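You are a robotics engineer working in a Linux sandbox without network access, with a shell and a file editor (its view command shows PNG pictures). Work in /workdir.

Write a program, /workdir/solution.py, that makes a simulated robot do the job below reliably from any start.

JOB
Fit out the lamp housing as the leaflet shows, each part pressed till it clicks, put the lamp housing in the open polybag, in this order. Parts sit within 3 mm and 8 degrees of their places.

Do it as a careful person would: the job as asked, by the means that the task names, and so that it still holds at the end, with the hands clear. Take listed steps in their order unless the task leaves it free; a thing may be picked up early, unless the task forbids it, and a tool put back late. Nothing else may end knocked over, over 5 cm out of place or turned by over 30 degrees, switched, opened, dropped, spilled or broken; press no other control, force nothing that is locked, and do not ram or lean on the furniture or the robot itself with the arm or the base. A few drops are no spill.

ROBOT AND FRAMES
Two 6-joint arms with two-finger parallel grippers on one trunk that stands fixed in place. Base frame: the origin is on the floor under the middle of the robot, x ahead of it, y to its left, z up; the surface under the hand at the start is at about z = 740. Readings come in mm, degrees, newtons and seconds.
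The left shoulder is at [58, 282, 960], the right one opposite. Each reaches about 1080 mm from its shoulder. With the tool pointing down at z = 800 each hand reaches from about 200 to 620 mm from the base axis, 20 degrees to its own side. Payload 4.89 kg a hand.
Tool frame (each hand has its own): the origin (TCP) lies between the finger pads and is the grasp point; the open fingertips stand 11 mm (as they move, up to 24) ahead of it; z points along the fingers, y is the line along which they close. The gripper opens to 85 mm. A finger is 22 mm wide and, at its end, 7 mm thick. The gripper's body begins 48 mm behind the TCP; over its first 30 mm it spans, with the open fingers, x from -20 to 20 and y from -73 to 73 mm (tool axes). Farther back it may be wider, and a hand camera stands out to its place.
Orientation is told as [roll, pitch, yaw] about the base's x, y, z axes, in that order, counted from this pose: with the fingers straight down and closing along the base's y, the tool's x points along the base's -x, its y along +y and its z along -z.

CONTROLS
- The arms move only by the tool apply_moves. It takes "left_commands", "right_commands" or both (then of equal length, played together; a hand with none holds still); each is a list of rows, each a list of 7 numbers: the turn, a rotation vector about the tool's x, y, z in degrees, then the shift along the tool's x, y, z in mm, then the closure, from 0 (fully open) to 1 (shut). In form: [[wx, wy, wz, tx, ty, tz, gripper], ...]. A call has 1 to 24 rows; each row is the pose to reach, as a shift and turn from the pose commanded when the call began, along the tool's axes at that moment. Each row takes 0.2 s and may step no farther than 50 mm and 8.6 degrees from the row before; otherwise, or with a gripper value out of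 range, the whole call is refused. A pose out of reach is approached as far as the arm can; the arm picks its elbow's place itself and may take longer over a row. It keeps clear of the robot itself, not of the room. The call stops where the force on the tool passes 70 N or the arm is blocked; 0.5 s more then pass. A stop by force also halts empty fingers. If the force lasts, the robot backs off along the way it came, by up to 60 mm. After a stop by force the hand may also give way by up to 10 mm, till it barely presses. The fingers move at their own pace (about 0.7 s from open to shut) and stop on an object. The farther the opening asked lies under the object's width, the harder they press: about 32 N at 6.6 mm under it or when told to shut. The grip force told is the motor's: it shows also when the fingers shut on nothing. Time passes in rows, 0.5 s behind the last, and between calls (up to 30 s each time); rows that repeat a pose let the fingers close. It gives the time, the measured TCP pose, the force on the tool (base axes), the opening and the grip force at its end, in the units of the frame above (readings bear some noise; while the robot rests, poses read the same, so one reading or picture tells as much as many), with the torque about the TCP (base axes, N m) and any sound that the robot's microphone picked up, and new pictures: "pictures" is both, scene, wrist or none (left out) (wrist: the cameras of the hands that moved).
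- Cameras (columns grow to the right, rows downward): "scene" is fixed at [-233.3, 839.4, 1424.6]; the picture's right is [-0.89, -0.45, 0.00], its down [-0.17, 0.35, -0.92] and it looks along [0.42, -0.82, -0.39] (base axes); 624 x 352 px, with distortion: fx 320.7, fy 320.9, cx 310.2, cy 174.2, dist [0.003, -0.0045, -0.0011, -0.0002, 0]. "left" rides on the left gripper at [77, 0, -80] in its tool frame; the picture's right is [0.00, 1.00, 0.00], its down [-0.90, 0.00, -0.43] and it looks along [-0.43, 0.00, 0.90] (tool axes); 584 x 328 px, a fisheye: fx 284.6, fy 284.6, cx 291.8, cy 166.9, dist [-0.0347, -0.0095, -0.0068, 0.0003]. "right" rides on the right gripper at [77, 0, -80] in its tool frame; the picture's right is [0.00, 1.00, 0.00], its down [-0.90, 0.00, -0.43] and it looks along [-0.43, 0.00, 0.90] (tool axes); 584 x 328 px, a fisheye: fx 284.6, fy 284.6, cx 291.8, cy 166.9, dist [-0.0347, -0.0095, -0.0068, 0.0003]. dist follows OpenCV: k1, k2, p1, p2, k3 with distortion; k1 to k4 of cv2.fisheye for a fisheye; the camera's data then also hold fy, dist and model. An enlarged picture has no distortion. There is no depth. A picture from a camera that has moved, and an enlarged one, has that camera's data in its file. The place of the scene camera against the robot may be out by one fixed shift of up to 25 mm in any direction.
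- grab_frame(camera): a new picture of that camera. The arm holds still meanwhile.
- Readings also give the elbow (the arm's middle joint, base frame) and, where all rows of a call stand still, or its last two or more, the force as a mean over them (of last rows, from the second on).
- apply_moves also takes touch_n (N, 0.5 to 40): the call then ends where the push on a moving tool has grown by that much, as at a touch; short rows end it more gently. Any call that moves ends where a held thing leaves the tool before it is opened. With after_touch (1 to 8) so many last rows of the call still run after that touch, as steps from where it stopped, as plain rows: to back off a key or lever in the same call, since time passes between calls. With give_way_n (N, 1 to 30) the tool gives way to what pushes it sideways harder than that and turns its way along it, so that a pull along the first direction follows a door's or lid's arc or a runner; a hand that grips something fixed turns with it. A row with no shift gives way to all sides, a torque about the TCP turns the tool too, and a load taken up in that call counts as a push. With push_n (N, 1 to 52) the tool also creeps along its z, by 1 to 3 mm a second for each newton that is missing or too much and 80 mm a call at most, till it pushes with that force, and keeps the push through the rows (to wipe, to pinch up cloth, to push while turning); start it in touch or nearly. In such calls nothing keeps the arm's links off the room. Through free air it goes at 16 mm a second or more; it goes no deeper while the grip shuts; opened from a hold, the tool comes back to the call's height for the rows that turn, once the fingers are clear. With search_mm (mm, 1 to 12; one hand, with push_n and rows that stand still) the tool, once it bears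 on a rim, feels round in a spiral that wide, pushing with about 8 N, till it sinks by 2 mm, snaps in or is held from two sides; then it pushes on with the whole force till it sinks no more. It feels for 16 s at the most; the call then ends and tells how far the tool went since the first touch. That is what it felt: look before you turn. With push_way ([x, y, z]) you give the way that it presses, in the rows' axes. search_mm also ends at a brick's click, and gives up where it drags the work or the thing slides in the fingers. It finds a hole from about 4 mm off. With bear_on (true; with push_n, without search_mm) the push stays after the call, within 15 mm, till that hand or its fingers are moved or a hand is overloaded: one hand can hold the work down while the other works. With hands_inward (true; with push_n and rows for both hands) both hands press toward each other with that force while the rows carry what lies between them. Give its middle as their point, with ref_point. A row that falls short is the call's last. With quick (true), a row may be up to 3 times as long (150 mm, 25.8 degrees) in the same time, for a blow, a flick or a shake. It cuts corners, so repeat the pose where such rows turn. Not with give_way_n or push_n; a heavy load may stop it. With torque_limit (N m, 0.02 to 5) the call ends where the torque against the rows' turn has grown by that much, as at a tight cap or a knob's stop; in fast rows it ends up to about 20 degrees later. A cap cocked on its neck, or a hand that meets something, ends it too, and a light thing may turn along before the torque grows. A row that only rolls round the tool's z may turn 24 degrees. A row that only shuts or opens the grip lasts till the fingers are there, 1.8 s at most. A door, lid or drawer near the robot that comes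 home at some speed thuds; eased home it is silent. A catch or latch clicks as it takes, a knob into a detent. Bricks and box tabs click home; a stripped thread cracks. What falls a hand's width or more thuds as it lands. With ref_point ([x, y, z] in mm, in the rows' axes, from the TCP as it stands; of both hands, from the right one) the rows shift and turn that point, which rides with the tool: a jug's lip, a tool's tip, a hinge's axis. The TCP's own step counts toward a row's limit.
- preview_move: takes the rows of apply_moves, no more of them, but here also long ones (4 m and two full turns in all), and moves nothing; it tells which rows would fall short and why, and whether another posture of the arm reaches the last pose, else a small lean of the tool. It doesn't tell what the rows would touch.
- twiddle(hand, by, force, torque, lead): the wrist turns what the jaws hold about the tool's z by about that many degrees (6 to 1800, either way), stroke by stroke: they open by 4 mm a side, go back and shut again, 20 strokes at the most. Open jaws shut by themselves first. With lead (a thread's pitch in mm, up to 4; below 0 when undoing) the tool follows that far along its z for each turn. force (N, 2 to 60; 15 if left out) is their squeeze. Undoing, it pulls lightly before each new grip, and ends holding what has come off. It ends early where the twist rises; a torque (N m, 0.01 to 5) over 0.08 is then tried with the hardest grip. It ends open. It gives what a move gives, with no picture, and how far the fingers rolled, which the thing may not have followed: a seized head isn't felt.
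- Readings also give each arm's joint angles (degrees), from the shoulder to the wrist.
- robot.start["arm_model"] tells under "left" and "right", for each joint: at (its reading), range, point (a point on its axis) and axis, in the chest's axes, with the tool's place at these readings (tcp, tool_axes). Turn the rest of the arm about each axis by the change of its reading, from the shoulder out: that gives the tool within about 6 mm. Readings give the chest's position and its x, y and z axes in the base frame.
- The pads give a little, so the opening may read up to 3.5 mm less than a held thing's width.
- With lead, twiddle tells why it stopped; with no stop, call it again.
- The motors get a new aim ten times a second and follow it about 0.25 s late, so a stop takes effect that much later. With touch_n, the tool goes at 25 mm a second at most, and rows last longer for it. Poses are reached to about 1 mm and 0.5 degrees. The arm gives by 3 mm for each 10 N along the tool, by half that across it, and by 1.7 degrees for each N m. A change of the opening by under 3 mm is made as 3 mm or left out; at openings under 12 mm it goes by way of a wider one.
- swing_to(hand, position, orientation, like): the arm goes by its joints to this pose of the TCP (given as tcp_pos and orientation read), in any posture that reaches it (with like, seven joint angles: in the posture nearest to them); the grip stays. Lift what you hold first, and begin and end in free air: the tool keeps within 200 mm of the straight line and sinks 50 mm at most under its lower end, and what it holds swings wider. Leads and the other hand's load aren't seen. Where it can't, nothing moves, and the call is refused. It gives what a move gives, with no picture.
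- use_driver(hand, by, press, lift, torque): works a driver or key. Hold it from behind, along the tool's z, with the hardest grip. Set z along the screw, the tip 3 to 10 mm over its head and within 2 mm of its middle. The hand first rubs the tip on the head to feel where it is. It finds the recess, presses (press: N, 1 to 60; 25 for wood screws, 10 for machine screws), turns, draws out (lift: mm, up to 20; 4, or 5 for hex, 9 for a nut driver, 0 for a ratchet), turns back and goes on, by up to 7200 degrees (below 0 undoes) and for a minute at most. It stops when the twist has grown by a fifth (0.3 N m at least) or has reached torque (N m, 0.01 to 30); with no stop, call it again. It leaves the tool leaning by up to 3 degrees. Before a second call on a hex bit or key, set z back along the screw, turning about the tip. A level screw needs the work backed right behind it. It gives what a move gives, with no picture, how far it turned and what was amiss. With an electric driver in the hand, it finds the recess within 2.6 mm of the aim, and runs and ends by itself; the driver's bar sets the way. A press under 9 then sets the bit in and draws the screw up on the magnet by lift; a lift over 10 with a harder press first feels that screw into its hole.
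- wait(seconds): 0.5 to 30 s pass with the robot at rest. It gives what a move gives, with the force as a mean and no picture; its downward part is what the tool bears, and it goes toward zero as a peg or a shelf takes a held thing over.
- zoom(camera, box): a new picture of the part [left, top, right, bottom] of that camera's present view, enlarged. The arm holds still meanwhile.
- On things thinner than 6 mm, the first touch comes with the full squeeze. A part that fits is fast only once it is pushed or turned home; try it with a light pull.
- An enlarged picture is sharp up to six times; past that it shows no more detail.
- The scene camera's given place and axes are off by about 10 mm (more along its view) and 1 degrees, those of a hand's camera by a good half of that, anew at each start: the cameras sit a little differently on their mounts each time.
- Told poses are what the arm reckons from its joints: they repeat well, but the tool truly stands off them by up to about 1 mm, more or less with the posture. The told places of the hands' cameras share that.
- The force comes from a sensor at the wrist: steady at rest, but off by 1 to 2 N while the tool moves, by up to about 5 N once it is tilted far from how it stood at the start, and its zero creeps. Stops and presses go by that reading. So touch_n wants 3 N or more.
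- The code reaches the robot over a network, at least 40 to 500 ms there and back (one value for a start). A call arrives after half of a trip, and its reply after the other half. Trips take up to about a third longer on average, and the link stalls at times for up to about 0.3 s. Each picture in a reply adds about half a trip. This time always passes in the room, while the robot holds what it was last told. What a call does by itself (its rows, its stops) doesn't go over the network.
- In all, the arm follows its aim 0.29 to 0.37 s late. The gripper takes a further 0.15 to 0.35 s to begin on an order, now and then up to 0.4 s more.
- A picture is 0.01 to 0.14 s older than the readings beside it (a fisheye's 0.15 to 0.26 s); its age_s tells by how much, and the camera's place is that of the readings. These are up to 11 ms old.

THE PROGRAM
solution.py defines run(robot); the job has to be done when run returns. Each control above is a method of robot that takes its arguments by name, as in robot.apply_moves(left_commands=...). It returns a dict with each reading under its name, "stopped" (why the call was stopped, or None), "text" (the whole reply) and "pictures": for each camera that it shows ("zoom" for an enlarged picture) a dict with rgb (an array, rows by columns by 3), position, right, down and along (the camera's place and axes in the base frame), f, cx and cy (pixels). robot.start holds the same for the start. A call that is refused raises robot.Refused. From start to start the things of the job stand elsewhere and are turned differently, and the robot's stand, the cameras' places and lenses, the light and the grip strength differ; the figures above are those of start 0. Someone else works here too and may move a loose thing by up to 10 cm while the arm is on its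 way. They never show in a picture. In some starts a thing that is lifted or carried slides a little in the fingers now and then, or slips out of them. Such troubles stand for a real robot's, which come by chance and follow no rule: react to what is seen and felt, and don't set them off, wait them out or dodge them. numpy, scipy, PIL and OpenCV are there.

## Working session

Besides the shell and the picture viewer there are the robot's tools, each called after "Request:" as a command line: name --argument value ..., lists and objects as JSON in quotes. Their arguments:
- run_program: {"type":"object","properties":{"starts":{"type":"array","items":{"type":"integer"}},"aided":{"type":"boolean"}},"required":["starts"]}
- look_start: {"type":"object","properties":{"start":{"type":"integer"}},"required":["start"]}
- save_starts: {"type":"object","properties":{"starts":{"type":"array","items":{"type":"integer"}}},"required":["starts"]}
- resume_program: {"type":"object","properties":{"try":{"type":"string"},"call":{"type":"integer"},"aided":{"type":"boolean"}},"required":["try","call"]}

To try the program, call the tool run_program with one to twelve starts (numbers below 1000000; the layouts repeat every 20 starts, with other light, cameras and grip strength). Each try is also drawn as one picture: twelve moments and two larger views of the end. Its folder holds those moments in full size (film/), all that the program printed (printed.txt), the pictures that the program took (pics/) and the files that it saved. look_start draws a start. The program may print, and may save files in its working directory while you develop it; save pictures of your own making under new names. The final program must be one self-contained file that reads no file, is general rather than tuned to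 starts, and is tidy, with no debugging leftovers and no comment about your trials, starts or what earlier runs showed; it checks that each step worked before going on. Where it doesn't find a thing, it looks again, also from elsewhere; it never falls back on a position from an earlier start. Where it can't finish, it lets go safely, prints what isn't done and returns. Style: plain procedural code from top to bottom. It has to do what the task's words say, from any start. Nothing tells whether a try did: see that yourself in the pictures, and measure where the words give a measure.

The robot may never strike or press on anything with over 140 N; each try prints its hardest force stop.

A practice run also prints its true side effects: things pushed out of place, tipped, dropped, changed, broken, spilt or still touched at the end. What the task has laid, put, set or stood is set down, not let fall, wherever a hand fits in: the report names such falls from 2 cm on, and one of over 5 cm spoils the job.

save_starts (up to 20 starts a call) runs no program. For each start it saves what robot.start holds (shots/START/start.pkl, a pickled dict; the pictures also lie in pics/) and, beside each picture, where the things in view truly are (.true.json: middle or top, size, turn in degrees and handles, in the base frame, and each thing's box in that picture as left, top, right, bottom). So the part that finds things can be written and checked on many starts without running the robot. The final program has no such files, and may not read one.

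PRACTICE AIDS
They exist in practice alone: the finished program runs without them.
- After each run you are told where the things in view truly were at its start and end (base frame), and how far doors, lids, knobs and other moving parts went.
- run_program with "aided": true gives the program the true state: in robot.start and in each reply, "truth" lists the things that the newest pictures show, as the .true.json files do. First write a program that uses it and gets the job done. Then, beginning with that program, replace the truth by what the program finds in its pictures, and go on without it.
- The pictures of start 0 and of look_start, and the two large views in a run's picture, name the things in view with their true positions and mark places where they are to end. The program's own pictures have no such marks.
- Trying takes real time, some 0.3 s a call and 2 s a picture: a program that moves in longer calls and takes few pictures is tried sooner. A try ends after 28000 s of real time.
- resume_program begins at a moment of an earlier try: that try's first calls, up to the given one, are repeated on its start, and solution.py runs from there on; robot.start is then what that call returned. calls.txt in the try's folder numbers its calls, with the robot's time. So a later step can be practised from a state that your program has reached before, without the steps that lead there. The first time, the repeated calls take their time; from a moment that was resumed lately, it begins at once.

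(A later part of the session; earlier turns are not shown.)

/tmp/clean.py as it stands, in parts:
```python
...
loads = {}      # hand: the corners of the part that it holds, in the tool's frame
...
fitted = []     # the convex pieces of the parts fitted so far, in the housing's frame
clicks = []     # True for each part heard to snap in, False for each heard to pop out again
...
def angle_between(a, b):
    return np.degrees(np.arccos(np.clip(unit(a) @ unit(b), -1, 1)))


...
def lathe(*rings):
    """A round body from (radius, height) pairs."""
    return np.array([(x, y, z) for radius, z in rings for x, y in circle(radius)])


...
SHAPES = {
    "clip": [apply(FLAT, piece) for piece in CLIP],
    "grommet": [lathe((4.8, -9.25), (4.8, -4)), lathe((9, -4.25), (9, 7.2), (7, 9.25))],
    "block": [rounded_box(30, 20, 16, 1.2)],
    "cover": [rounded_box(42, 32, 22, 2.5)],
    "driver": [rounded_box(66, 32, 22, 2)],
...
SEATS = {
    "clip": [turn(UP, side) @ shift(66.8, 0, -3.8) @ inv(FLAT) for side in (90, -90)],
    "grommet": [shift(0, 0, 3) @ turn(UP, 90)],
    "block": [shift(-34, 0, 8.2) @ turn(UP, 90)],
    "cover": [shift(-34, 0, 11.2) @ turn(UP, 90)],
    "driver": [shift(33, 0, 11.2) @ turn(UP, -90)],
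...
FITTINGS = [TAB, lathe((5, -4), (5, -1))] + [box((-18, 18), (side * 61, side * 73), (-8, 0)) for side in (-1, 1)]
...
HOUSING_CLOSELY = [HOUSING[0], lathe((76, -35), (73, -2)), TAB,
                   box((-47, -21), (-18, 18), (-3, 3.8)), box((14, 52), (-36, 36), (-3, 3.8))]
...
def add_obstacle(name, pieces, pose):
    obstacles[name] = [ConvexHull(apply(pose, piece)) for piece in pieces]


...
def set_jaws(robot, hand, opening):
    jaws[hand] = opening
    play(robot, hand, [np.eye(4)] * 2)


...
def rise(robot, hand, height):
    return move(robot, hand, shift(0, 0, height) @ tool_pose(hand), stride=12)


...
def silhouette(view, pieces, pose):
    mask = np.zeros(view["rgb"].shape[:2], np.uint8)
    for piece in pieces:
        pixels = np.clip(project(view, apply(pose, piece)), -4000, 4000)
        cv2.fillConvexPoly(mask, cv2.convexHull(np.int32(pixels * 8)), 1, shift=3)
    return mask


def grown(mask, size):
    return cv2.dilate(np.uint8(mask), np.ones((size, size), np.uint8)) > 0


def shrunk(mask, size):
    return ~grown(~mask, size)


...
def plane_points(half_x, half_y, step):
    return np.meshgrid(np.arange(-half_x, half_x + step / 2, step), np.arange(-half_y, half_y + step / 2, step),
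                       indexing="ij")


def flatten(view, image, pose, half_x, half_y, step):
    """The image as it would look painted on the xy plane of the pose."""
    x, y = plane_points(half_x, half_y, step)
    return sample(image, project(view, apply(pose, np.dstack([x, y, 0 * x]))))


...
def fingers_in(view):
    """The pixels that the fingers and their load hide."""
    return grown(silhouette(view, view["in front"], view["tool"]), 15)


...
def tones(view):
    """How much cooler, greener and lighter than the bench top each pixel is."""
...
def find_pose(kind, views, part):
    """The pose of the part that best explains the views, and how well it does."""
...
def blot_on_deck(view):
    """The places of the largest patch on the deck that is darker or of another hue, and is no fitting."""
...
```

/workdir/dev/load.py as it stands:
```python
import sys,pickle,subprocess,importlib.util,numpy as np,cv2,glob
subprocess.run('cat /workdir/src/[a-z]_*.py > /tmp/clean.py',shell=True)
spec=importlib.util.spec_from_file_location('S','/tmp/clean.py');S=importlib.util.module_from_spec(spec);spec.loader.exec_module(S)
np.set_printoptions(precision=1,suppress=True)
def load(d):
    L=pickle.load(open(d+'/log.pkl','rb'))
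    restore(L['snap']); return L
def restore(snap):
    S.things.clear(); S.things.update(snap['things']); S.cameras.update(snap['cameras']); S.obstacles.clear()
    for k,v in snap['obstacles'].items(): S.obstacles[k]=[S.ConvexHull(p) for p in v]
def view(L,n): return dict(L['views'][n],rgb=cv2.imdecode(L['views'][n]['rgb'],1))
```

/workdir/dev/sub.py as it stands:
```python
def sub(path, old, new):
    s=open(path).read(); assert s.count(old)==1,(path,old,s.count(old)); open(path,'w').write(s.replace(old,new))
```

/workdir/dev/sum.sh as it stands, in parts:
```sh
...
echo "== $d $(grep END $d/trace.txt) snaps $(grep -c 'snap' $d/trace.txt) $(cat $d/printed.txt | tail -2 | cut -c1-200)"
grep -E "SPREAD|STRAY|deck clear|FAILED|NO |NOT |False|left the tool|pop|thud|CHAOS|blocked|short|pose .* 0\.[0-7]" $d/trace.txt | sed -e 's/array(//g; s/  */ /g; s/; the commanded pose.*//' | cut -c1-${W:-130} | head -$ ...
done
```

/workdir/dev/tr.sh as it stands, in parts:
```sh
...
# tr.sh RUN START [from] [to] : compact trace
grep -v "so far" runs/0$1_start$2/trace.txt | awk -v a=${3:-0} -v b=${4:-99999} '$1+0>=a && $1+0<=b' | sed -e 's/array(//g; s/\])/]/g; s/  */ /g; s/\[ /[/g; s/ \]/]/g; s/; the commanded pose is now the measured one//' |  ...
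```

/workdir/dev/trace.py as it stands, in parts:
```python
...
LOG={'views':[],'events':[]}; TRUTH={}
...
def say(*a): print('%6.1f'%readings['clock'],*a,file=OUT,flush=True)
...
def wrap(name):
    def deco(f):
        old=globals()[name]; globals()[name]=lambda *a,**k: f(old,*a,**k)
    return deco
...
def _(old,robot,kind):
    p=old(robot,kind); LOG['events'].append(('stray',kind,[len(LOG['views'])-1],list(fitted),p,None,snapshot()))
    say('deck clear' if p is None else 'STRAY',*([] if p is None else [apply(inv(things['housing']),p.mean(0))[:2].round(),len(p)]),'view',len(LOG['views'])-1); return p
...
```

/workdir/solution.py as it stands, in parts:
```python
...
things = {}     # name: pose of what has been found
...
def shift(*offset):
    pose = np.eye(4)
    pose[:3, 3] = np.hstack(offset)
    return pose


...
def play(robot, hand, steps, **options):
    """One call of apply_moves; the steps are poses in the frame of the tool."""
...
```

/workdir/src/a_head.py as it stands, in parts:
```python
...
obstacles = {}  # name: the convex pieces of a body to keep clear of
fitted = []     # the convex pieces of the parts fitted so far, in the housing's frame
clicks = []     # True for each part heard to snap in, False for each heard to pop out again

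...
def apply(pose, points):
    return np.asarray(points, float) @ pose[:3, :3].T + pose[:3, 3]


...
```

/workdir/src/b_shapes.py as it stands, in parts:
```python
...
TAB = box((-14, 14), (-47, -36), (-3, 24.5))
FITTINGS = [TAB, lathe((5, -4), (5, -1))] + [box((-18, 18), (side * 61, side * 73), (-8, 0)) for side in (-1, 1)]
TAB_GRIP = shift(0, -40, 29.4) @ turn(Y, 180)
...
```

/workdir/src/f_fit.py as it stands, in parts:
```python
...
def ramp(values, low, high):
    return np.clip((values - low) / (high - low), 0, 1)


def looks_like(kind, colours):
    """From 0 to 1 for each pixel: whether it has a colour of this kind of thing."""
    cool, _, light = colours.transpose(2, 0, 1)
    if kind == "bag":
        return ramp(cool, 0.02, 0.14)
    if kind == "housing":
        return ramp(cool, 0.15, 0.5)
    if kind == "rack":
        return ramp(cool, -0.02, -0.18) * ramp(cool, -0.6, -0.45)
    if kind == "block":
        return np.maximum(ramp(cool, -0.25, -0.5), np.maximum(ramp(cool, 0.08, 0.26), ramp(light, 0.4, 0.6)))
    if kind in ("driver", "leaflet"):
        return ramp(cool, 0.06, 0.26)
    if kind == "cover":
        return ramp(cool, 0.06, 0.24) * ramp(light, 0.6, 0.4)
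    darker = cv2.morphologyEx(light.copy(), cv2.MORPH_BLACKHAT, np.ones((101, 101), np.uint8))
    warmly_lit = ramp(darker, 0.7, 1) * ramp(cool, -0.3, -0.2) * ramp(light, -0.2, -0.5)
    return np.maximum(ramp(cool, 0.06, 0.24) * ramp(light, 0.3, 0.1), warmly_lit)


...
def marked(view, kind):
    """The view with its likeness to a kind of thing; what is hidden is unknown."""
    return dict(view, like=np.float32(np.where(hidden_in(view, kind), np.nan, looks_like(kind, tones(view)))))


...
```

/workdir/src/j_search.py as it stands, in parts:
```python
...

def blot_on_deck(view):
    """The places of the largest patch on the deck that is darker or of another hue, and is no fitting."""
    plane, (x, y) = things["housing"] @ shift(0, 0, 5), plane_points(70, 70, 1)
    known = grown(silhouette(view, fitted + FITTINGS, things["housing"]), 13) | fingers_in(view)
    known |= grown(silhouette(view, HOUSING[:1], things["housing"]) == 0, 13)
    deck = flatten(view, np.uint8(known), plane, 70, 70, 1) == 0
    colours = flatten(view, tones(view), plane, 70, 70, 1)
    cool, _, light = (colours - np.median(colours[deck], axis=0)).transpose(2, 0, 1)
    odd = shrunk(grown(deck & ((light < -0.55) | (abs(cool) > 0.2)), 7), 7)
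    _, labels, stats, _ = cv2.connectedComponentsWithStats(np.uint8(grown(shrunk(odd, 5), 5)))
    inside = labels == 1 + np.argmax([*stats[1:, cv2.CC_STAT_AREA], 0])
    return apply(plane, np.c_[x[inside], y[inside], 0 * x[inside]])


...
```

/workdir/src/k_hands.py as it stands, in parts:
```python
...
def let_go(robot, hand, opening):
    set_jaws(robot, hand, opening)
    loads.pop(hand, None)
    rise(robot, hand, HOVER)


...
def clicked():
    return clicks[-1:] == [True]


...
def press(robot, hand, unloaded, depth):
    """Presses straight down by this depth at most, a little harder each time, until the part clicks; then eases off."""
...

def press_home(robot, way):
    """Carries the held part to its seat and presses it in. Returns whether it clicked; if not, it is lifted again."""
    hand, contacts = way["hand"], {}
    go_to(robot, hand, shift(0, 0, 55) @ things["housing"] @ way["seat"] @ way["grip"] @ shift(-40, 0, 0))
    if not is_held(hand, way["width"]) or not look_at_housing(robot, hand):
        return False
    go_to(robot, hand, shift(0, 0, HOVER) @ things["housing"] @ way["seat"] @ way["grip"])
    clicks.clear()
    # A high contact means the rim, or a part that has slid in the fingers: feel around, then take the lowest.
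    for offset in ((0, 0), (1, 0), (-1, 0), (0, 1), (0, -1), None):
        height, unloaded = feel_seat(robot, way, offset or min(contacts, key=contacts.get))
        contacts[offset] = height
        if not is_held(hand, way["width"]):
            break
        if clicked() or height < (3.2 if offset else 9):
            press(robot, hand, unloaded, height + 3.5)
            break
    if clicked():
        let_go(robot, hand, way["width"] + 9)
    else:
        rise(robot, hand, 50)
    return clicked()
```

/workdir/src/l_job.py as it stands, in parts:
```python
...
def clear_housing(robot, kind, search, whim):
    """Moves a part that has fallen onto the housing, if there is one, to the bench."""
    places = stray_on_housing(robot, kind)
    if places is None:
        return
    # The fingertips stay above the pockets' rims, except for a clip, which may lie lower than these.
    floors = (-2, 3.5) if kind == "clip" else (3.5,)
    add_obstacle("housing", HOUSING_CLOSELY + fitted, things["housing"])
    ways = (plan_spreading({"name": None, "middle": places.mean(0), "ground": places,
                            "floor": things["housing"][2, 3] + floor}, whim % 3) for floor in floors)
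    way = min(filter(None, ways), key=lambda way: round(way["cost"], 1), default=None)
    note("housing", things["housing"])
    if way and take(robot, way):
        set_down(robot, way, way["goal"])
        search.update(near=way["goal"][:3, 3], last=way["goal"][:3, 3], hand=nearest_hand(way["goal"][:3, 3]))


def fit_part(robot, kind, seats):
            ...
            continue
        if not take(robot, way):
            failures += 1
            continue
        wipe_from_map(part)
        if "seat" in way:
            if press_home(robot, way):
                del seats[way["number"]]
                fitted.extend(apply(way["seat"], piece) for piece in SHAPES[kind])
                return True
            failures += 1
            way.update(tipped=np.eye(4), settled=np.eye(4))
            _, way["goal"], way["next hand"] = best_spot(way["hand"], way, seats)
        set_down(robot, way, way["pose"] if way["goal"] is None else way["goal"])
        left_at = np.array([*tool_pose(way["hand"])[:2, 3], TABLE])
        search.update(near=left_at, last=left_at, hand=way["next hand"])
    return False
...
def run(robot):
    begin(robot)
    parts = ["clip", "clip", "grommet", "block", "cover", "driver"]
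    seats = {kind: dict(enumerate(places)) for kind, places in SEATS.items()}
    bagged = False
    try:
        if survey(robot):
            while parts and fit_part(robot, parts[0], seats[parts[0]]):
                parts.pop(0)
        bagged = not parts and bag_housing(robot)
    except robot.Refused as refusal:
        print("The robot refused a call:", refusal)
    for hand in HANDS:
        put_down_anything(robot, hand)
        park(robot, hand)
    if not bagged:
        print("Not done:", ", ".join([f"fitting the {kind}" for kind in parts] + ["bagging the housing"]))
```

View /workdir/v/m.png

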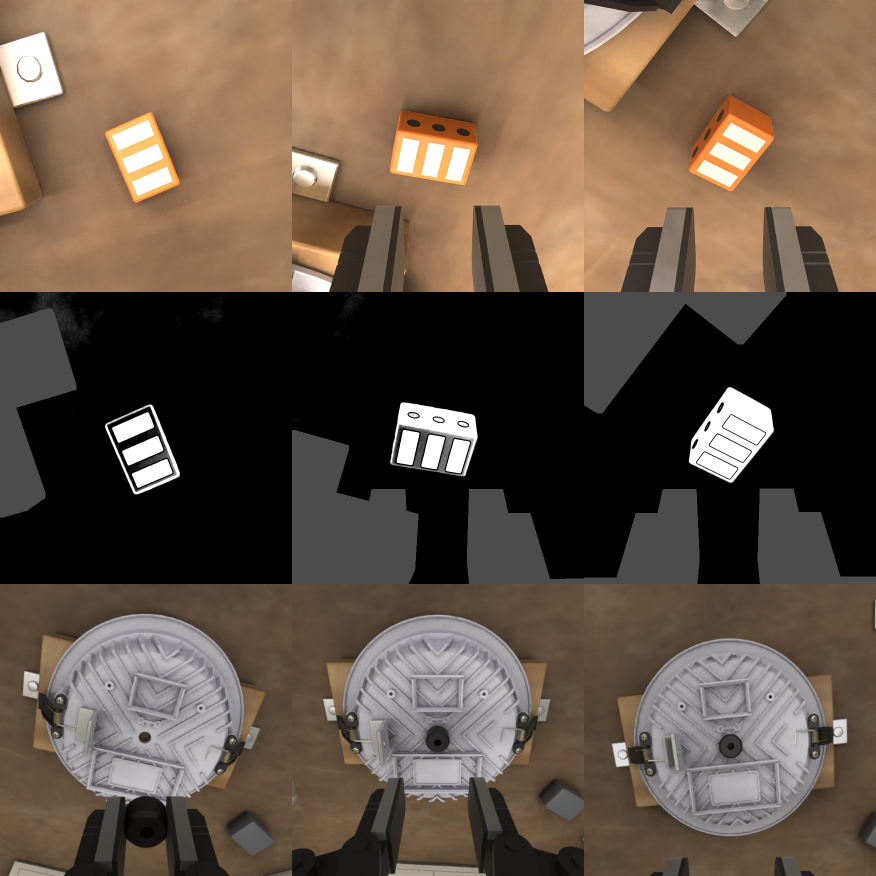

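```bash
cd /workdir && python3 - <<'E'
import sys; sys.path.insert(0,'dev')
from sub import sub
sub('src/k_hands.py','''def press_home(robot, way):''','''def snap_in(robot, way, unloaded, depth):
    """Presses the part till it clicks and opens the fingers; grips and presses it anew if it pops out again."""
    hand = way["hand"]
    for _ in range(3):
        press(robot, hand, unloaded, depth)
        if clicks:
            set_jaws(robot, hand, way["width"] + 9)
        if clicked() or not clicks:
            return
        clicks.clear()
        set_jaws(robot, hand, 0)


def press_home(robot, way):''')
sub('src/k_hands.py','''            press(robot, hand, unloaded, height + 3.5)
            break
    if clicked():
        let_go(robot, hand, way["width"] + 9)
    else:
        rise(robot, hand, 50)
''','''            snap_in(robot, way, unloaded, height + 3.5)
            break
    if clicked():
        del loads[hand]
    rise(robot, hand, 50)
''')
sub('src/f_fit.py','''        return np.maximum(ramp(cool, -0.25, -0.5), np.maximum(ramp(cool, 0.08, 0.26), ramp(light, 0.4, 0.6)))
''','''        patchy = np.max([ramp(cool, -0.25, -0.5), ramp(cool, 0.08, 0.26), ramp(light, 0.4, 0.6)], axis=0)
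        return cv2.morphologyEx(patchy, cv2.MORPH_CLOSE, np.ones((19, 19), np.uint8))
''')
sub('src/b_shapes.py','''FITTINGS = [TAB, lathe((5, -4), (5, -1))] + [''','''FITTINGS = [TAB] + [''')
E
cat > dev/t44.py <<'E'
from load import *
from multiprocessing import Pool
def one(d):
    try: L=load(d)
    except Exception: return []
    out=[]
    for e in L['events']:
        if e[0]=='stray' and e[1]!='driver':
            restore(e[6]); S.fitted[:]=e[3]; v=view(L,e[2][0]); v.pop('tones',None)
            p=S.blot_on_deck(v); out.append(('stray',d[5:],e[1],0 if e[4] is None else len(e[4]),len(p)))
        if e[0]=='pose' and e[1]=='block':
            restore(e[6]); vs=[view(L,n) for n in e[2]]
            for v in vs: v.pop('like',None); v.pop('tones',None)
            s,P=S.find_pose('block',[S.marked(v,'block') for v in vs],e[3])
            out.append(('block',d[5:],round(e[4],2),round(s,2),round(np.linalg.norm(P[:3,3]-e[5][:3,3]),1),round(S.angle_between(P[2,:3],e[5][2,:3]))))
    return out
R=sum(Pool(8).map(one,sorted(glob.glob('runs/04[1-7]_start*'))),[])
st=[r for r in R if r[0]=='stray']; print('clear decks',np.percentile([r[4] for r in st if r[3]==0 and '161' not in r[1]],[0,10,50,90,99,100]))
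print([r[1:] for r in st if r[4]>95 and '161' not in r[1]][:12], [r[4] for r in st if '161' in r[1]][:8])
b=[r for r in R if r[0]=='block']; print(len(b),'old',np.percentile([r[2] for r in b],[10,50,90])*100,'new',np.percentile([r[3] for r in b],[10,50,90])*100)
for r in b:
    if min(r[2:4])<0.9 or r[4]>0.5 or 5<r[5]<175: print(*r[1:])
E
nproc; time python3 dev/t44.py
```

```text
2
clear decks [ 0.  0. 53. 59. 60. 69.]
[] [271, 269, 268, 276, 277, 272, 269, 269]
85 old [86.6 94.  95. ] new [96. 98. 98.]
047_start166 0.76 0.97 0.0 0
047_start166 0.81 0.97 0.0 0
047_start166 0.8 0.96 0.0 0
047_start166 0.75 0.96 0.0 0
047_start166 0.1 0.11 0.2 0
047_start166 0.2 0.2 0.0 0
047_start166 0.72 0.72 0.0 0
047_start166 0.81 0.97 0.0 0
047_start166 0.83 0.97 0.0 0
real	0m54.858s
user	1m32.480s
sys	0m5.387s
```

```bash
cd /workdir && cat > dev/loose.py <<'E'

# ======== dev: leave a part loose in its seat, or fake a pop
DONE=[]
@wrap('snap_in')
def _(old,robot,way,unloaded,depth):
    LOG['now']=way['kind']
    pick=['clip','grommet','block','cover','driver','none'][int(round(things['nest'][0,3]*7+things['nest'][1,3]*3)//50)%6] if PICK is None else PICK
    if way['kind'] in LOOSE and way['kind'] not in DONE and not clicked():
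        DONE.append(way['kind']); play(robot,way['hand'],[shift(0,0,-2)]*2); set_jaws(robot,way['hand'],way['width']+9); say('CHAOS loose',way['kind']); return
    return old(robot,way,unloaded,depth)
@wrap('press')
def _(old,robot,hand,unloaded,depth):
    if LOG['now'] in POP and 'pop'+LOG['now'] not in DONE and not clicked():
        DONE.append('pop'+LOG['now']); clicks.extend([True,False]); say('CHAOS pop',LOG['now']); return
    return old(robot,hand,unloaded,depth)
E
sed -i '/pick=/d' dev/loose.py; cat src/[a-z]_*.py dev/trace.py > solution.py; echo 'LOOSE=["grommet","block","cover","driver"];POP=["clip","grommet","block","cover","driver"]' >> solution.py; cat dev/loose.py >> solution.py
```

```text
(no output)
```

Request:
run_program --starts '[1,2,6,13]' --aided true

```text
start 1: the program ran to its end; ended at 2740 s after 1184 calls; force stops 0; side effects: none; picture: runs/048_start1/film.png
truly, at the start (base frame, mm): spring clip middle [902.0, 322.0, 747.0], turned 16.0 degrees; spring clip middle [632.0, 4.0, 747.0], turned -157.0 degrees; terminal block middle [833.0, 240.0, 748.0], turned 48.0 degrees; terminal cover middle [871.0, 53.0, 751.0], turned -121.0 degrees; lamp driver middle [939.0, 137.0, 751.0], turned 124.0 degrees; lamp housing middle [762.0, -100.0, 802.0], turned -90.0 degrees; open polybag middle [762.0, -390.0, 779.0]
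truly, at the end (base frame, mm): spring clip middle [761.0, -174.0, 794.0], turned -91.0 degrees; spring clip middle [762.0, -20.0, 794.0], turned 89.0 degrees; cable grommet middle [762.0, -97.0, 813.0], turned 55.0 degrees; terminal block middle [728.0, -97.0, 818.0], turned 90.0 degrees; terminal cover middle [728.0, -97.0, 822.0], turned -90.0 degrees; lamp driver middle [745.0, 231.0, 751.0], turned -180.0 degrees; lamp housing middle [762.0, -97.0, 802.0], turned -90.0 degrees; open polybag middle [762.0, -390.0, 779.0]
Not done: fitting the cover, fitting the driver, bagging the housing

start 2: the program ran to its end; ended at 2669 s after 1254 calls; force stops 0; side effects: none; picture: runs/048_start2/film.png
truly, at the start (base frame, mm): spring clip middle [614.0, 205.0, 747.0], turned -99.0 degrees; spring clip middle [461.0, 227.0, 747.0], turned -113.0 degrees; cable grommet middle [682.0, 386.0, 749.0], turned 147.0 degrees; terminal block middle [479.0, 98.0, 748.0], turned 4.0 degrees; terminal cover middle [573.0, 473.0, 751.0], turned 172.0 degrees; lamp driver middle [689.0, 229.0, 751.0], turned -91.0 degrees; lamp housing middle [612.0, 50.0, 802.0], turned -90.0 degrees; open polybag middle [612.0, -240.0, 779.0]
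truly, at the end (base frame, mm): spring clip middle [613.0, -27.0, 794.0], turned -91.0 degrees; spring clip middle [613.0, 127.0, 794.0], turned 90.0 degrees; cable grommet middle [613.0, 50.0, 813.0], turned 54.0 degrees; terminal block middle [579.0, 50.0, 818.0], turned -90.0 degrees; terminal cover middle [579.0, 50.0, 822.0], turned 90.0 degrees; lamp driver middle [619.0, 281.0, 751.0], turned 0.0 degrees; lamp housing middle [613.0, 50.0, 802.0], turned -90.0 degrees; open polybag middle [612.0, -240.0, 779.0]
Not done: fitting the cover, fitting the driver, bagging the housing

start 6: the program ran to its end; ended at 2416 s after 1227 calls; force stops 0; side effects: none; picture: runs/048_start6/film.png
truly, at the start (base frame, mm): spring clip middle [876.0, 76.0, 747.0], turned -75.0 degrees; spring clip middle [766.0, 134.0, 747.0], turned -88.0 degrees; cable grommet middle [531.0, 83.0, 749.0], turned -95.0 degrees; terminal block middle [757.0, 91.0, 748.0], turned 8.0 degrees; terminal cover middle [707.0, 327.0, 751.0], turned 157.0 degrees; lamp driver middle [557.0, 6.0, 751.0], turned -55.0 degrees; lamp housing middle [712.0, -50.0, 802.0], turned -90.0 degrees; open polybag middle [712.0, -340.0, 779.0]
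truly, at the end (base frame, mm): spring clip middle [712.0, -125.0, 794.0], turned -90.0 degrees; spring clip middle [712.0, 29.0, 794.0], turned 90.0 degrees; cable grommet middle [712.0, -48.0, 813.0], turned -134.0 degrees; terminal block middle [678.0, -48.0, 818.0], turned -90.0 degrees; terminal cover middle [678.0, -48.0, 822.0], turned -90.0 degrees; lamp driver middle [848.0, -44.0, 751.0], turned 180.0 degrees; lamp housing middle [712.0, -48.0, 802.0], turned -90.0 degrees; open polybag middle [712.0, -340.0, 779.0]
Not done: fitting the cover, fitting the driver, bagging the housing

start 13: the program ran to its end; ended at 2482 s after 1248 calls; force stops 0; side effects: none; picture: runs/048_start13/film.png
truly, at the start (base frame, mm): spring clip middle [612.0, 384.0, 747.0], turned -113.0 degrees; spring clip middle [642.0, 210.0, 747.0], turned -16.0 degrees; cable grommet middle [433.0, 214.0, 749.0], turned -65.0 degrees; terminal block middle [499.0, 13.0, 748.0], turned -40.0 degrees; terminal cover middle [629.0, 318.0, 751.0], turned 102.0 degrees; lamp driver middle [724.0, 199.0, 751.0], turned -161.0 degrees; lamp housing middle [612.0, 50.0, 802.0], turned -90.0 degrees; open polybag middle [612.0, -240.0, 779.0]
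truly, at the end (base frame, mm): spring clip middle [611.0, -26.0, 794.0], turned -90.0 degrees; spring clip middle [611.0, 128.0, 794.0], turned 91.0 degrees; cable grommet middle [611.0, 51.0, 813.0], turned -101.0 degrees; terminal block middle [577.0, 51.0, 818.0], turned 90.0 degrees; terminal cover middle [577.0, 52.0, 822.0], turned 90.0 degrees; lamp driver middle [620.0, 230.0, 751.0], turned -180.0 degrees; lamp housing middle [611.0, 51.0, 802.0], turned -90.0 degrees; open polybag middle [612.0, -240.0, 779.0]
Not done: fitting the cover, fitting the driver, bagging the housing
```

```bash
cd /workdir; for s in 1 2 6 13; do echo "== $s"; grep -E "CHAOS|STRAY|deck clear|SPREAD|FAILED|snap|END" runs/048_start$s/trace.txt | sed -e 's/ *! .*snap.*/ snap/; s/  */ /g; s/view.*//; s/missed.*//; s/^ *[0-9.]* //' | cut -c1-48 | tr '\n' ';' | cut -c1-1100; echo; done
```

```text
== 1
CHAOS pop clip;snap;snap;CHAOS loose grommet;SEAT FAILED;STRAY [ 0. -0.] 277 ;SPREAD [ 762. -100.] ;CHAOS pop grommet;PRESS FAILED [-0.4 0.1 -1.2] F [-3.9, 2.2, 20.2];SEAT FAILED;deck clear ;snap;CHAOS loose block;SEAT FAILED;STRAY [-34. -0.] 786 ;SPREAD [728. -99.] ;CHAOS pop block;snap;CHAOS loose cover;SEAT FAILED;deck clear ;deck clear ;deck clear ;SPREAD [943. 138.] ;deck clear ;deck clear ;deck clear ;SPREAD [748. 108.] ;deck clear ;deck clear ;deck clear ;SPREAD [851. 57.] ;deck clear ;deck clear ;deck clear ;SPREAD [770. 131.] ;deck clear ;deck clear ;deck clear ;SPREAD [721. 282.] ;deck clear ;deck clear ;deck clear ;SPREAD [747. 157.] ;deck clear ;deck clear ;deck clear ;SPREAD [798. 82.] ;deck clear ;deck clear ;deck clear ;SPREAD [747. 232.] ;deck clear ;deck clear ;deck clear ;SPREAD [771. 107.] ;deck clear ;deck clear ;deck clear ;SPREAD [ 646. -343.] ;deck clear ;deck clear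 ;deck clear ;SPREAD [ 646. -343.] ;deck clear ;deck clear ;deck clear ;SPREAD [746. 232.] ;deck clear ;deck clear ;deck clear ;SPREAD [773. 105.] ;END cpu 178 calls 1184;

== 2
CHAOS pop clip;snap;snap;CHAOS loose grommet;SEAT FAILED;STRAY [-0. 0.] 287 ;SPREAD [613. 49.] ;CHAOS pop grommet;PRESS FAILED [ 0.6 -0. -1.9] F [1.3, -0.6, 16.1];SEAT FAILED;deck clear ;TAKE FAILED o 28.0 grip N 0.0 ;deck clear ;snap;CHAOS loose block;SEAT FAILED;STRAY [-35. -0.] 800 ;SPREAD [579. 49.] ;CHAOS pop block;snap;CHAOS loose cover;SEAT FAILED;deck clear ;deck clear ;deck clear ;SPREAD [691. 230.] ;deck clear ;deck clear ;deck clear ;SPREAD [625. 306.] ;deck clear ;deck clear ;deck clear ;SPREAD [696. 206.] ;deck clear ;deck clear ;deck clear ;SPREAD [621. 281.] ;deck clear ;deck clear ;deck clear ;SPREAD [697. 206.] ;deck clear ;deck clear ;deck clear ;SPREAD [622. 282.] ;deck clear ;deck clear ;deck clear ;SPREAD [697. 206.] ;deck clear ;deck clear ;deck clear ;SPREAD [621. 280.] ;deck clear ;deck clear ;deck clear ;SPREAD [697. 206.] ;deck clear ;deck clear ;deck clear ;SPREAD [620. 282.] ;deck clear ;deck clear ;deck clear ;SPREAD [698. 205.] ;deck clear ;deck clear ;deck clear ;SPREAD [622. 281.] ;deck clear ;deck clear ;deck clear ;SPREAD [697. 206.] ;END cpu 176 cal

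== 6
CHAOS pop clip;snap;TAKE FAILED o 48.5 grip N 0.0 ;deck clear ;snap;CHAOS loose grommet;SEAT FAILED;STRAY [0. 1.] 278 ;SPREAD [712. -49.] ;CHAOS pop grommet;snap;CHAOS loose block;SEAT FAILED;STRAY [-34. 0.] 780 ;SPREAD [678. -48.] ;CHAOS pop block;snap;CHAOS loose cover;SEAT FAILED;deck clear ;deck clear ;deck clear ;SPREAD [ 597. -284.] ;deck clear ;deck clear ;deck clear ;SPREAD [557. 6.] ;deck clear ;deck clear ;deck clear ;SPREAD [723. 157.] ;deck clear ;deck clear ;deck clear ;SPREAD [697. 282.] ;deck clear ;deck clear ;deck clear ;SPREAD [723. 155.] ;deck clear ;deck clear ;deck clear ;SPREAD [699. 231.] ;deck clear ;deck clear ;deck clear ;SPREAD [747. 132.] ;deck clear ;deck clear ;deck clear ;SPREAD [722. 232.] ;deck clear ;deck clear ;deck clear ;SPREAD [747. 132.] ;deck clear ;deck clear ;deck clear ;SPREAD [724. 231.] ;deck clear ;deck clear ;deck clear ;SPREAD [747. 132.] ;deck clear ;deck clear ;deck clear ;SPREAD [722. 232.] ;deck clear ;deck clear ;deck clear ;SPREAD [747. 131.] ;END cpu 188 calls 1227;

== 13
CHAOS pop clip;snap;snap;CHAOS loose grommet;SEAT FAILED;STRAY [1. 0.] 285 ;SPREAD [612. 51.] ;CHAOS pop grommet;snap;CHAOS loose block;SEAT FAILED;STRAY [-34. -0.] 754 ;SPREAD [577. 51.] ;CHAOS pop block;snap;CHAOS loose cover;SEAT FAILED;deck clear ;deck clear ;deck clear ;SPREAD [726. 200.] ;deck clear ;deck clear ;deck clear ;SPREAD [626. 231.] ;deck clear ;deck clear ;deck clear ;SPREAD [723. 182.] ;deck clear ;deck clear ;deck clear ;SPREAD [624. 231.] ;deck clear ;deck clear ;deck clear ;SPREAD [727. 181.] ;deck clear ;deck clear ;deck clear ;SPREAD [623. 233.] ;deck clear ;deck clear ;deck clear ;SPREAD [723. 181.] ;deck clear ;deck clear ;deck clear ;SPREAD [623. 233.] ;deck clear ;deck clear ;deck clear ;SPREAD [723. 182.] ;deck clear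 ;deck clear ;deck clear ;SPREAD [623. 231.] ;deck clear ;deck clear ;deck clear ;SPREAD [723. 181.] ;deck clear ;deck clear ;deck clear ;SPREAD [623. 232.] ;deck clear ;deck clear ;deck clear ;SPREAD [722. 182.] ;END cpu 180 calls 1248;
```

```bash
cd /workdir && python3 - <<'E'
import sys; sys.path.insert(0,'dev')
from sub import sub
sub('src/j_search.py','''def blot_on_deck(view):
    """The places of the largest patch on the deck that is darker or of another hue, and is no fitting."""
    plane, (x, y) = things["housing"] @ shift(0, 0, 5), plane_points(70, 70, 1)
    known = grown(silhouette(view, fitted + FITTINGS, things["housing"]), 13) | fingers_in(view)
''','''def blot_on_deck(view, kind):
    """The places of the largest patch on the deck that has the colour of this kind of part, and is no fitting."""
    plane, (x, y) = things["housing"] @ shift(0, 0, 5), plane_points(70, 70, 1)
    dark_fittings = FITTINGS + fitted["clip"] + fitted["grommet"]
    known = grown(silhouette(view, dark_fittings, things["housing"]), 13) | fingers_in(view)
''')
sub('src/j_search.py','''    odd = shrunk(grown(deck & ((light < -0.55) | (abs(cool) > 0.2)), 7), 7)
''','''    odd = abs(cool) > 0.2 if kind == "block" else (light < -0.55) & (cool > -0.3)
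    odd = shrunk(grown(deck & odd, 7), 7)
''')
sub('src/j_search.py','blot_on_deck(view)\n    return','blot_on_deck(view, kind)\n    return')
sub('src/a_head.py','''fitted = []     # the convex pieces of the parts fitted so far, in the housing's frame
''','''fitted = {}     # kind: the convex pieces of the parts fitted so far, in the housing's frame
''')
sub('src/l_job.py','''    # The fingertips stay above the pockets' rims, except for a clip, which may lie lower than these.
    floors = (-2, 3.5) if kind == "clip" else (3.5,)
    add_obstacle("housing", HOUSING_CLOSELY + fitted, things["housing"])
''','''    # The fingertips stay above the pockets' rims; a clip may lie lower than these, and the cover over the block.
    floors = {"clip": (-2, 3.5), "cover": (3.5, 15.5)}.get(kind, (3.5,))
    add_obstacle("housing", sum(fitted.values(), HOUSING_CLOSELY), things["housing"])
''')
sub('src/l_job.py','''fitted.extend(apply(way["seat"], piece) for piece in SHAPES[kind])''','''fitted[kind].extend(apply(way["seat"], piece) for piece in SHAPES[kind])''')
sub('src/l_job.py','''    bagged = False
    try:''','''    fitted.update({kind: [] for kind in SEATS})
    bagged = False
    try:''')
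sub('dev/trace.py','list(fitted),p,None','{k:list(v) for k,v in fitted.items()},p,None')
E
cat > dev/t44.py <<'E'
from load import *
from multiprocessing import Pool
import collections
def one(d):
    try: L=load(d)
    except Exception: return []
    out=[]
    for e in L['events']:
        if e[0]=='stray' and e[1]!='driver':
            restore(e[6]); F=e[3]
            if isinstance(F,list): n=len(S.SHAPES['clip'])*2; F={'clip':F[:n],'grommet':F[n:n+2]}
            S.fitted.update(F); v=view(L,e[2][0]); v.pop('tones',None)
            p=S.blot_on_deck(v,e[1]); out.append((e[1],d[5:],0 if e[4] is None else len(e[4]),len(p)))
    return out
R=sum(Pool(2).map(one,sorted(glob.glob('runs/04[0-8]_start*')+glob.glob('runs/03[89]_start*'))),[])
G=collections.defaultdict(list)
for k,d,o,n in R: G[k,d,o>0].append(n)
for (k,d,o),ns in sorted(G.items()):
    if o or max(ns)>75: print(k,d,o,min(ns),max(ns),len(ns))
print({k:max([n for kk,d,o,n in R if kk==k and n<=75]+[0]) for k in ('clip','grommet','block','cover')},collections.Counter(k for k,*_ in R))
E
python3 dev/t44.py
```

```text
Traceback (most recent call last):
  File "/workdir/dev/t44.py", line 18, in <module>
    for (k,d,o),ns in sorted(G.items()):
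                      ~~~~~~^^^^^^^^^^^
TypeError: '<' not supported between instances of 'str' and 'NoneType'
```

```bash
cd /workdir && sed -i 's/if e\[0\]==.stray. and e\[1\]!=.driver.:/if e[0]=="stray" and e[1] not in ("driver",None):/' dev/t44.py && python3 dev/t44.py | tail -32
```

```text
block 040_start8 True 699 699 1
block 048_start1 True 750 750 1
block 048_start13 True 736 736 1
block 048_start2 True 756 756 1
block 048_start6 True 741 741 1
clip 040_start13 True 116 678 28
clip 040_start8 True 465 486 6
grommet 047_start161 False 268 279 39
grommet 048_start1 True 277 277 1
grommet 048_start13 True 285 285 1
grommet 048_start2 True 287 287 1
grommet 048_start6 True 278 278 1
{'clip': 69, 'grommet': 60, 'block': 0, 'cover': 40} Counter({'clip': 251, 'cover': 162, 'grommet': 92, 'block': 39})
```

```bash
cd /workdir && cat > dev/t45.py <<'E'
from load import *
ims=[]
for d,k in [('048_start1',1),('048_start2',1),('048_start6',1),('048_start13',1),('044_start135',0),('043_start124',0),('043_start126',0),('043_start127',0)]:
    L=load('runs/'+d); e=[e for e in L['events'] if e[0]=='stray' and e[1]=='cover'][0]; restore(e[6]); v=view(L,e[2][0]); v.pop('tones',None)
    H=S.things['housing']; c=S.flatten(v,S.tones(v),H@S.shift(0,0,5),70,70,1); x,y=S.plane_points(70,70,1); c=c-np.median(c[np.hypot(x,y)<68],axis=0)
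    m=(abs(x+34)<8)&(abs(y)<13); o=(np.hypot(x,y)<66)&(x>15)
    print(d,k,'at block cool',np.percentile(c[m][:,0],[10,50,90])*100,'light',np.percentile(c[m][:,2],[10,50,90])*100,'deck light',np.percentile(c[o][:,2],[1,10,25,90])*100)
    ims.append(cv2.resize(v['rgb'],(260,260),interpolation=cv2.INTER_AREA))
cv2.imwrite('v/m.png',np.vstack([np.hstack(ims[:4]),np.hstack(ims[4:])])[...,::-1])
E
python3 dev/t45.py
```

```text
048_start1 1 at block cool [-1.1 -0.5  0.1] light [-42.2 -38.5 -32.6] deck light [-39.4 -18.2  -8.   22.1]
048_start2 1 at block cool [-1.6 -0.6  0.6] light [-37.6 -33.  -28.4] deck light [-43.7 -26.1 -11.8  15.9]
048_start6 1 at block cool [-1.1 -0.7 -0.2] light [-39.1 -37.3 -32.3] deck light [-38.1 -17.6  -7.8  15.8]
048_start13 1 at block cool [-1.6 -0.5  0.5] light [-37.4 -32.8 -29.7] deck light [-41.8 -24.  -10.3  16.3]
044_start135 0 at block cool [-94.4 -11.3  -9.1] light [-24.5  21.   24.2] deck light [-47.  -29.8 -16.2  12.1]
043_start124 0 at block cool [-97.7 -17.4  -8.3] light [-23.5  19.3  24. ] deck light [-45.5 -28.5 -16.1  10. ]
043_start126 0 at block cool [-99.  -31.8  -8.5] light [-23.3   9.2  24.1] deck light [-42.5 -21.8 -11.2  11.9]
043_start127 0 at block cool [-99.1 -13.4  -9.3] light [-23.   21.5  24.9] deck light [-47.  -29.1 -16.5   9.8]
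```

View /workdir/v/m.png

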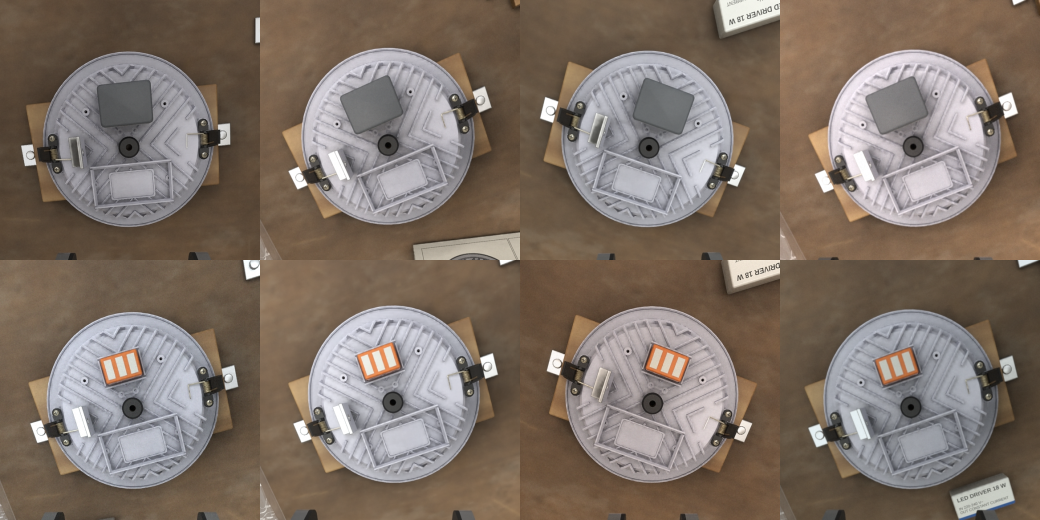

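```bash
cd /workdir && python3 - <<'E'
import sys; sys.path.insert(0,'dev')
from sub import sub
sub('src/j_search.py','''    odd = abs(cool) > 0.2 if kind == "block" else (light < -0.55) & (cool > -0.3)
''','''    odd = {"block": abs(cool) > 0.2, "cover": grown(shrunk(deck & (light < -0.18), 15), 15)}.get(kind, light < -0.55)
''')
E
python3 dev/t44.py | grep -v "^block\|^grommet\|^clip"; cat src/[a-z]_*.py dev/trace.py > solution.py; echo 'LOOSE=["clip","cover","driver"];POP=["cover","driver"]' >> solution.py; cat dev/loose.py >> solution.py
```

```text
cover 048_start1 False 1824 1894 39
cover 048_start13 False 1851 1908 39
cover 048_start2 False 1819 1892 39
cover 048_start6 False 1854 1890 39
{'clip': 69, 'grommet': 60, 'block': 0, 'cover': 0} Counter({'clip': 251, 'cover': 162, 'grommet': 92, 'block': 39})
```

Request:
run_program --starts '[2,6,13,5]' --aided true

```text
start 2: the program ran to its end; ended at 2247 s after 959 calls; force stops 0; side effects: none; picture: runs/049_start2/film.png
truly, at the start (base frame, mm): spring clip middle [614.0, 205.0, 747.0], turned -99.0 degrees; spring clip middle [461.0, 227.0, 747.0], turned -113.0 degrees; cable grommet middle [682.0, 386.0, 749.0], turned 147.0 degrees; terminal block middle [479.0, 98.0, 748.0], turned 4.0 degrees; terminal cover middle [573.0, 473.0, 751.0], turned 172.0 degrees; lamp driver middle [689.0, 229.0, 751.0], turned -91.0 degrees; lamp housing middle [612.0, 50.0, 802.0], turned -90.0 degrees; open polybag middle [612.0, -240.0, 779.0]
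truly, at the end (base frame, mm): spring clip middle [613.0, 129.0, 801.0], turned 89.0 degrees; spring clip middle [613.0, 128.0, 794.0], turned 89.0 degrees; cable grommet middle [746.0, -44.0, 749.0], turned 101.0 degrees; terminal block middle [795.0, -119.0, 748.0], turned 135.0 degrees; terminal cover middle [694.0, 206.0, 751.0], turned 0.0 degrees; lamp driver middle [620.0, 306.0, 751.0], turned -180.0 degrees; lamp housing middle [613.0, 51.0, 802.0], turned -90.0 degrees; open polybag middle [612.0, -240.0, 779.0]
Not done: fitting the clip, fitting the grommet, fitting the block, fitting the cover, fitting the driver, bagging the housing

start 6: the program ran to its end; ended at 1788 s after 901 calls; force stops 0; side effects: none; picture: runs/049_start6/film.png
truly, at the start (base frame, mm): spring clip middle [876.0, 76.0, 747.0], turned -75.0 degrees; spring clip middle [766.0, 134.0, 747.0], turned -88.0 degrees; cable grommet middle [531.0, 83.0, 749.0], turned -95.0 degrees; terminal block middle [757.0, 91.0, 748.0], turned 8.0 degrees; terminal cover middle [707.0, 327.0, 751.0], turned 157.0 degrees; lamp driver middle [557.0, 6.0, 751.0], turned -55.0 degrees; lamp housing middle [712.0, -50.0, 802.0], turned -90.0 degrees; open polybag middle [712.0, -340.0, 779.0]
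truly, at the end (base frame, mm): spring clip middle [711.0, 28.0, 801.0], turned 90.0 degrees; spring clip middle [712.0, 27.0, 794.0], turned 90.0 degrees; cable grommet middle [697.0, 156.0, 749.0], turned -98.0 degrees; terminal block middle [697.0, 330.0, 748.0], turned -1.0 degrees; terminal cover middle [723.0, 230.0, 751.0], turned -1.0 degrees; lamp driver middle [773.0, 131.0, 751.0], turned 0.0 degrees; lamp housing middle [712.0, -50.0, 802.0], turned -90.0 degrees; open polybag middle [712.0, -340.0, 779.0]
Not done: fitting the clip, fitting the grommet, fitting the block, fitting the cover, fitting the driver, bagging the housing

start 13: the program ran to its end; ended at 1987 s after 944 calls; force stops 0; side effects: none; picture: runs/049_start13/film.png
truly, at the start (base frame, mm): spring clip middle [612.0, 384.0, 747.0], turned -113.0 degrees; spring clip middle [642.0, 210.0, 747.0], turned -16.0 degrees; cable grommet middle [433.0, 214.0, 749.0], turned -65.0 degrees; terminal block middle [499.0, 13.0, 748.0], turned -40.0 degrees; terminal cover middle [629.0, 318.0, 751.0], turned 102.0 degrees; lamp driver middle [724.0, 199.0, 751.0], turned -161.0 degrees; lamp housing middle [612.0, 50.0, 802.0], turned -90.0 degrees; open polybag middle [612.0, -240.0, 779.0]
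truly, at the end (base frame, mm): spring clip middle [611.0, 128.0, 801.0], turned 90.0 degrees; spring clip middle [611.0, 128.0, 794.0], turned 88.0 degrees; cable grommet middle [721.0, 181.0, 749.0], turned -61.0 degrees; terminal block middle [746.0, 106.0, 748.0], turned -90.0 degrees; terminal cover middle [650.0, 231.0, 751.0], turned 0.0 degrees; lamp driver middle [747.0, 5.0, 751.0], turned 0.0 degrees; lamp housing middle [611.0, 51.0, 802.0], turned -89.0 degrees; open polybag middle [612.0, -240.0, 779.0]
Not done: fitting the clip, fitting the grommet, fitting the block, fitting the cover, fitting the driver, bagging the housing

start 5: the program ran to its end; ended at 1283 s after 714 calls; force stops 0; side effects: none; picture: runs/049_start5/film.png
truly, at the start (base frame, mm): spring clip middle [387.0, 367.0, 747.0], turned 2.0 degrees; spring clip middle [793.0, 390.0, 747.0], turned 36.0 degrees; cable grommet middle [658.0, 229.0, 749.0], turned 75.0 degrees; terminal block middle [659.0, 425.0, 748.0], turned 8.0 degrees; terminal cover middle [601.0, 290.0, 751.0], turned -168.0 degrees; lamp driver middle [408.0, 113.0, 751.0], turned -30.0 degrees; lamp housing middle [562.0, 100.0, 802.0], turned -90.0 degrees; open polybag middle [562.0, -190.0, 779.0]; leaflet middle [813.0, 69.0, 873.0], turned -96.0 degrees
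truly, at the end (base frame, mm): spring clip middle [563.0, 177.0, 794.0], turned 89.0 degrees; spring clip middle [563.0, 178.0, 801.0], turned 91.0 degrees; cable grommet middle [671.0, 231.0, 749.0], turned -104.0 degrees; terminal block middle [669.0, 331.0, 748.0], turned 0.0 degrees; terminal cover middle [601.0, 290.0, 751.0], turned -168.0 degrees; lamp driver middle [449.0, 180.0, 751.0], turned 180.0 degrees; lamp housing middle [563.0, 100.0, 802.0], turned -90.0 degrees; open polybag middle [562.0, -190.0, 779.0]
Not done: fitting the clip, fitting the grommet, fitting the block, fitting the cover, fitting the driver, bagging the housing
```

```bash
cd /workdir; for s in 2 6 13 5; do echo "== $s"; grep -E "CHAOS|STRAY|deck clear|SPREAD|FAILED|snap|END|NO PLAN" runs/049_start$s/trace.txt | sed -e 's/ *! .*snap.*/ snap/; s/  */ /g; s/view [0-9]*//; s/missed.*//; s/^ *[0-9.]* //' | cut -c1-32 | tr '\n' ';' | cut -c1-700; echo; done
```

```text
== 2
CHAOS loose clip;SEAT FAILED;deck clear ;snap;deck clear ;deck clear ;SPREAD [684. 387.]  left width 1;deck clear ;deck clear ;deck clear ;SPREAD [620. 307.]  left width 1;deck clear ;deck clear ;deck clear ;SPREAD [691. 230.]  left width 3;deck clear ;deck clear ;deck clear ;SPREAD [747. -42.]  right width ;deck clear ;deck clear ;deck clear ;SPREAD [480. 99.]  left width 24;deck clear ;deck clear ;deck clear ;SPREAD [625. 232.]  left width 2;deck clear ;deck clear ;deck clear ;SPREAD [575. 474.]  left width 3;deck clear ;deck clear ;deck clear ;SPREAD [699. 207.]  left width 1;deck clear ;deck clear ;deck clear ;SPREAD [725. 282.]  left width 3;deck clear ;deck clear ;deck clear ;SPREAD [6

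== 6
CHAOS loose clip;SEAT FAILED;deck clear ;deck clear ;snap;deck clear ;deck clear ;SPREAD [ 599. -284.]  None;deck clear ;deck clear ;deck clear ;SPREAD [ 599. -286.]  None;deck clear ;deck clear ;deck clear ;SPREAD [ 599. -286.]  None;deck clear ;deck clear ;deck clear ;SPREAD [ 599. -296.]  None;deck clear ;deck clear ;deck clear ;SPREAD [755. 91.]  left width 28;deck clear ;deck clear ;deck clear ;SPREAD [531. 84.]  left width 18;deck clear ;deck clear ;deck clear ;SPREAD [722. 231.]  left width 1;deck clear ;deck clear ;deck clear ;SPREAD [772. 131.]  right width ;deck clear ;deck clear ;deck clear ;SPREAD [707. 328.]  left width 3;deck clear ;deck clear ;deck clear ;SPREAD [850. -68.]  r

== 13
CHAOS loose clip;SEAT FAILED;deck clear ;deck clear ;snap;deck clear ;deck clear ;SPREAD [631. 318.]  left width 3;deck clear ;deck clear ;deck clear ;SPREAD [725. 200.]  left width 3;deck clear ;deck clear ;deck clear ;SPREAD [622. 256.]  right width ;deck clear ;deck clear ;deck clear ;SPREAD [751. -22.]  right width ;deck clear ;deck clear ;deck clear ;SPREAD [726. 180.]  left width 3;deck clear ;deck clear ;deck clear ;SPREAD [443. 271.]  left width 1;deck clear ;deck clear ;deck clear ;SPREAD [749. 7.]  left width 37 ;deck clear ;deck clear ;deck clear ;SPREAD [747. 106.]  left width 3;deck clear ;deck clear ;deck clear ;SPREAD [500. 14.]  left width 33;deck clear ;deck clear ;deck clea

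== 5
CHAOS loose clip;SEAT FAILED;deck clear ;deck clear ;snap;deck clear ;deck clear ;SPREAD [660. 229.]  left width 1;deck clear ;deck clear ;deck clear ;SPREAD [572. 380.]  left width 1;deck clear ;deck clear ;deck clear ;SPREAD [975. 251.]  None;deck clear ;deck clear ;deck clear ;SPREAD [811. 289.]  None;deck clear ;deck clear ;deck clear ;SPREAD [811. 289.]  None;deck clear ;deck clear ;deck clear ;SPREAD [661. 426.]  left width 2;deck clear ;deck clear ;deck clear ;SPREAD [650. -72.]  None;deck clear ;deck clear ;deck clear ;SPREAD [650. -72.]  None;deck clear ;deck clear ;deck clear ;SPREAD [650. -72.]  None;deck clear ;deck clear ;deck clear ;SPREAD [650. -72.]  None;deck clear ;deck cle
```

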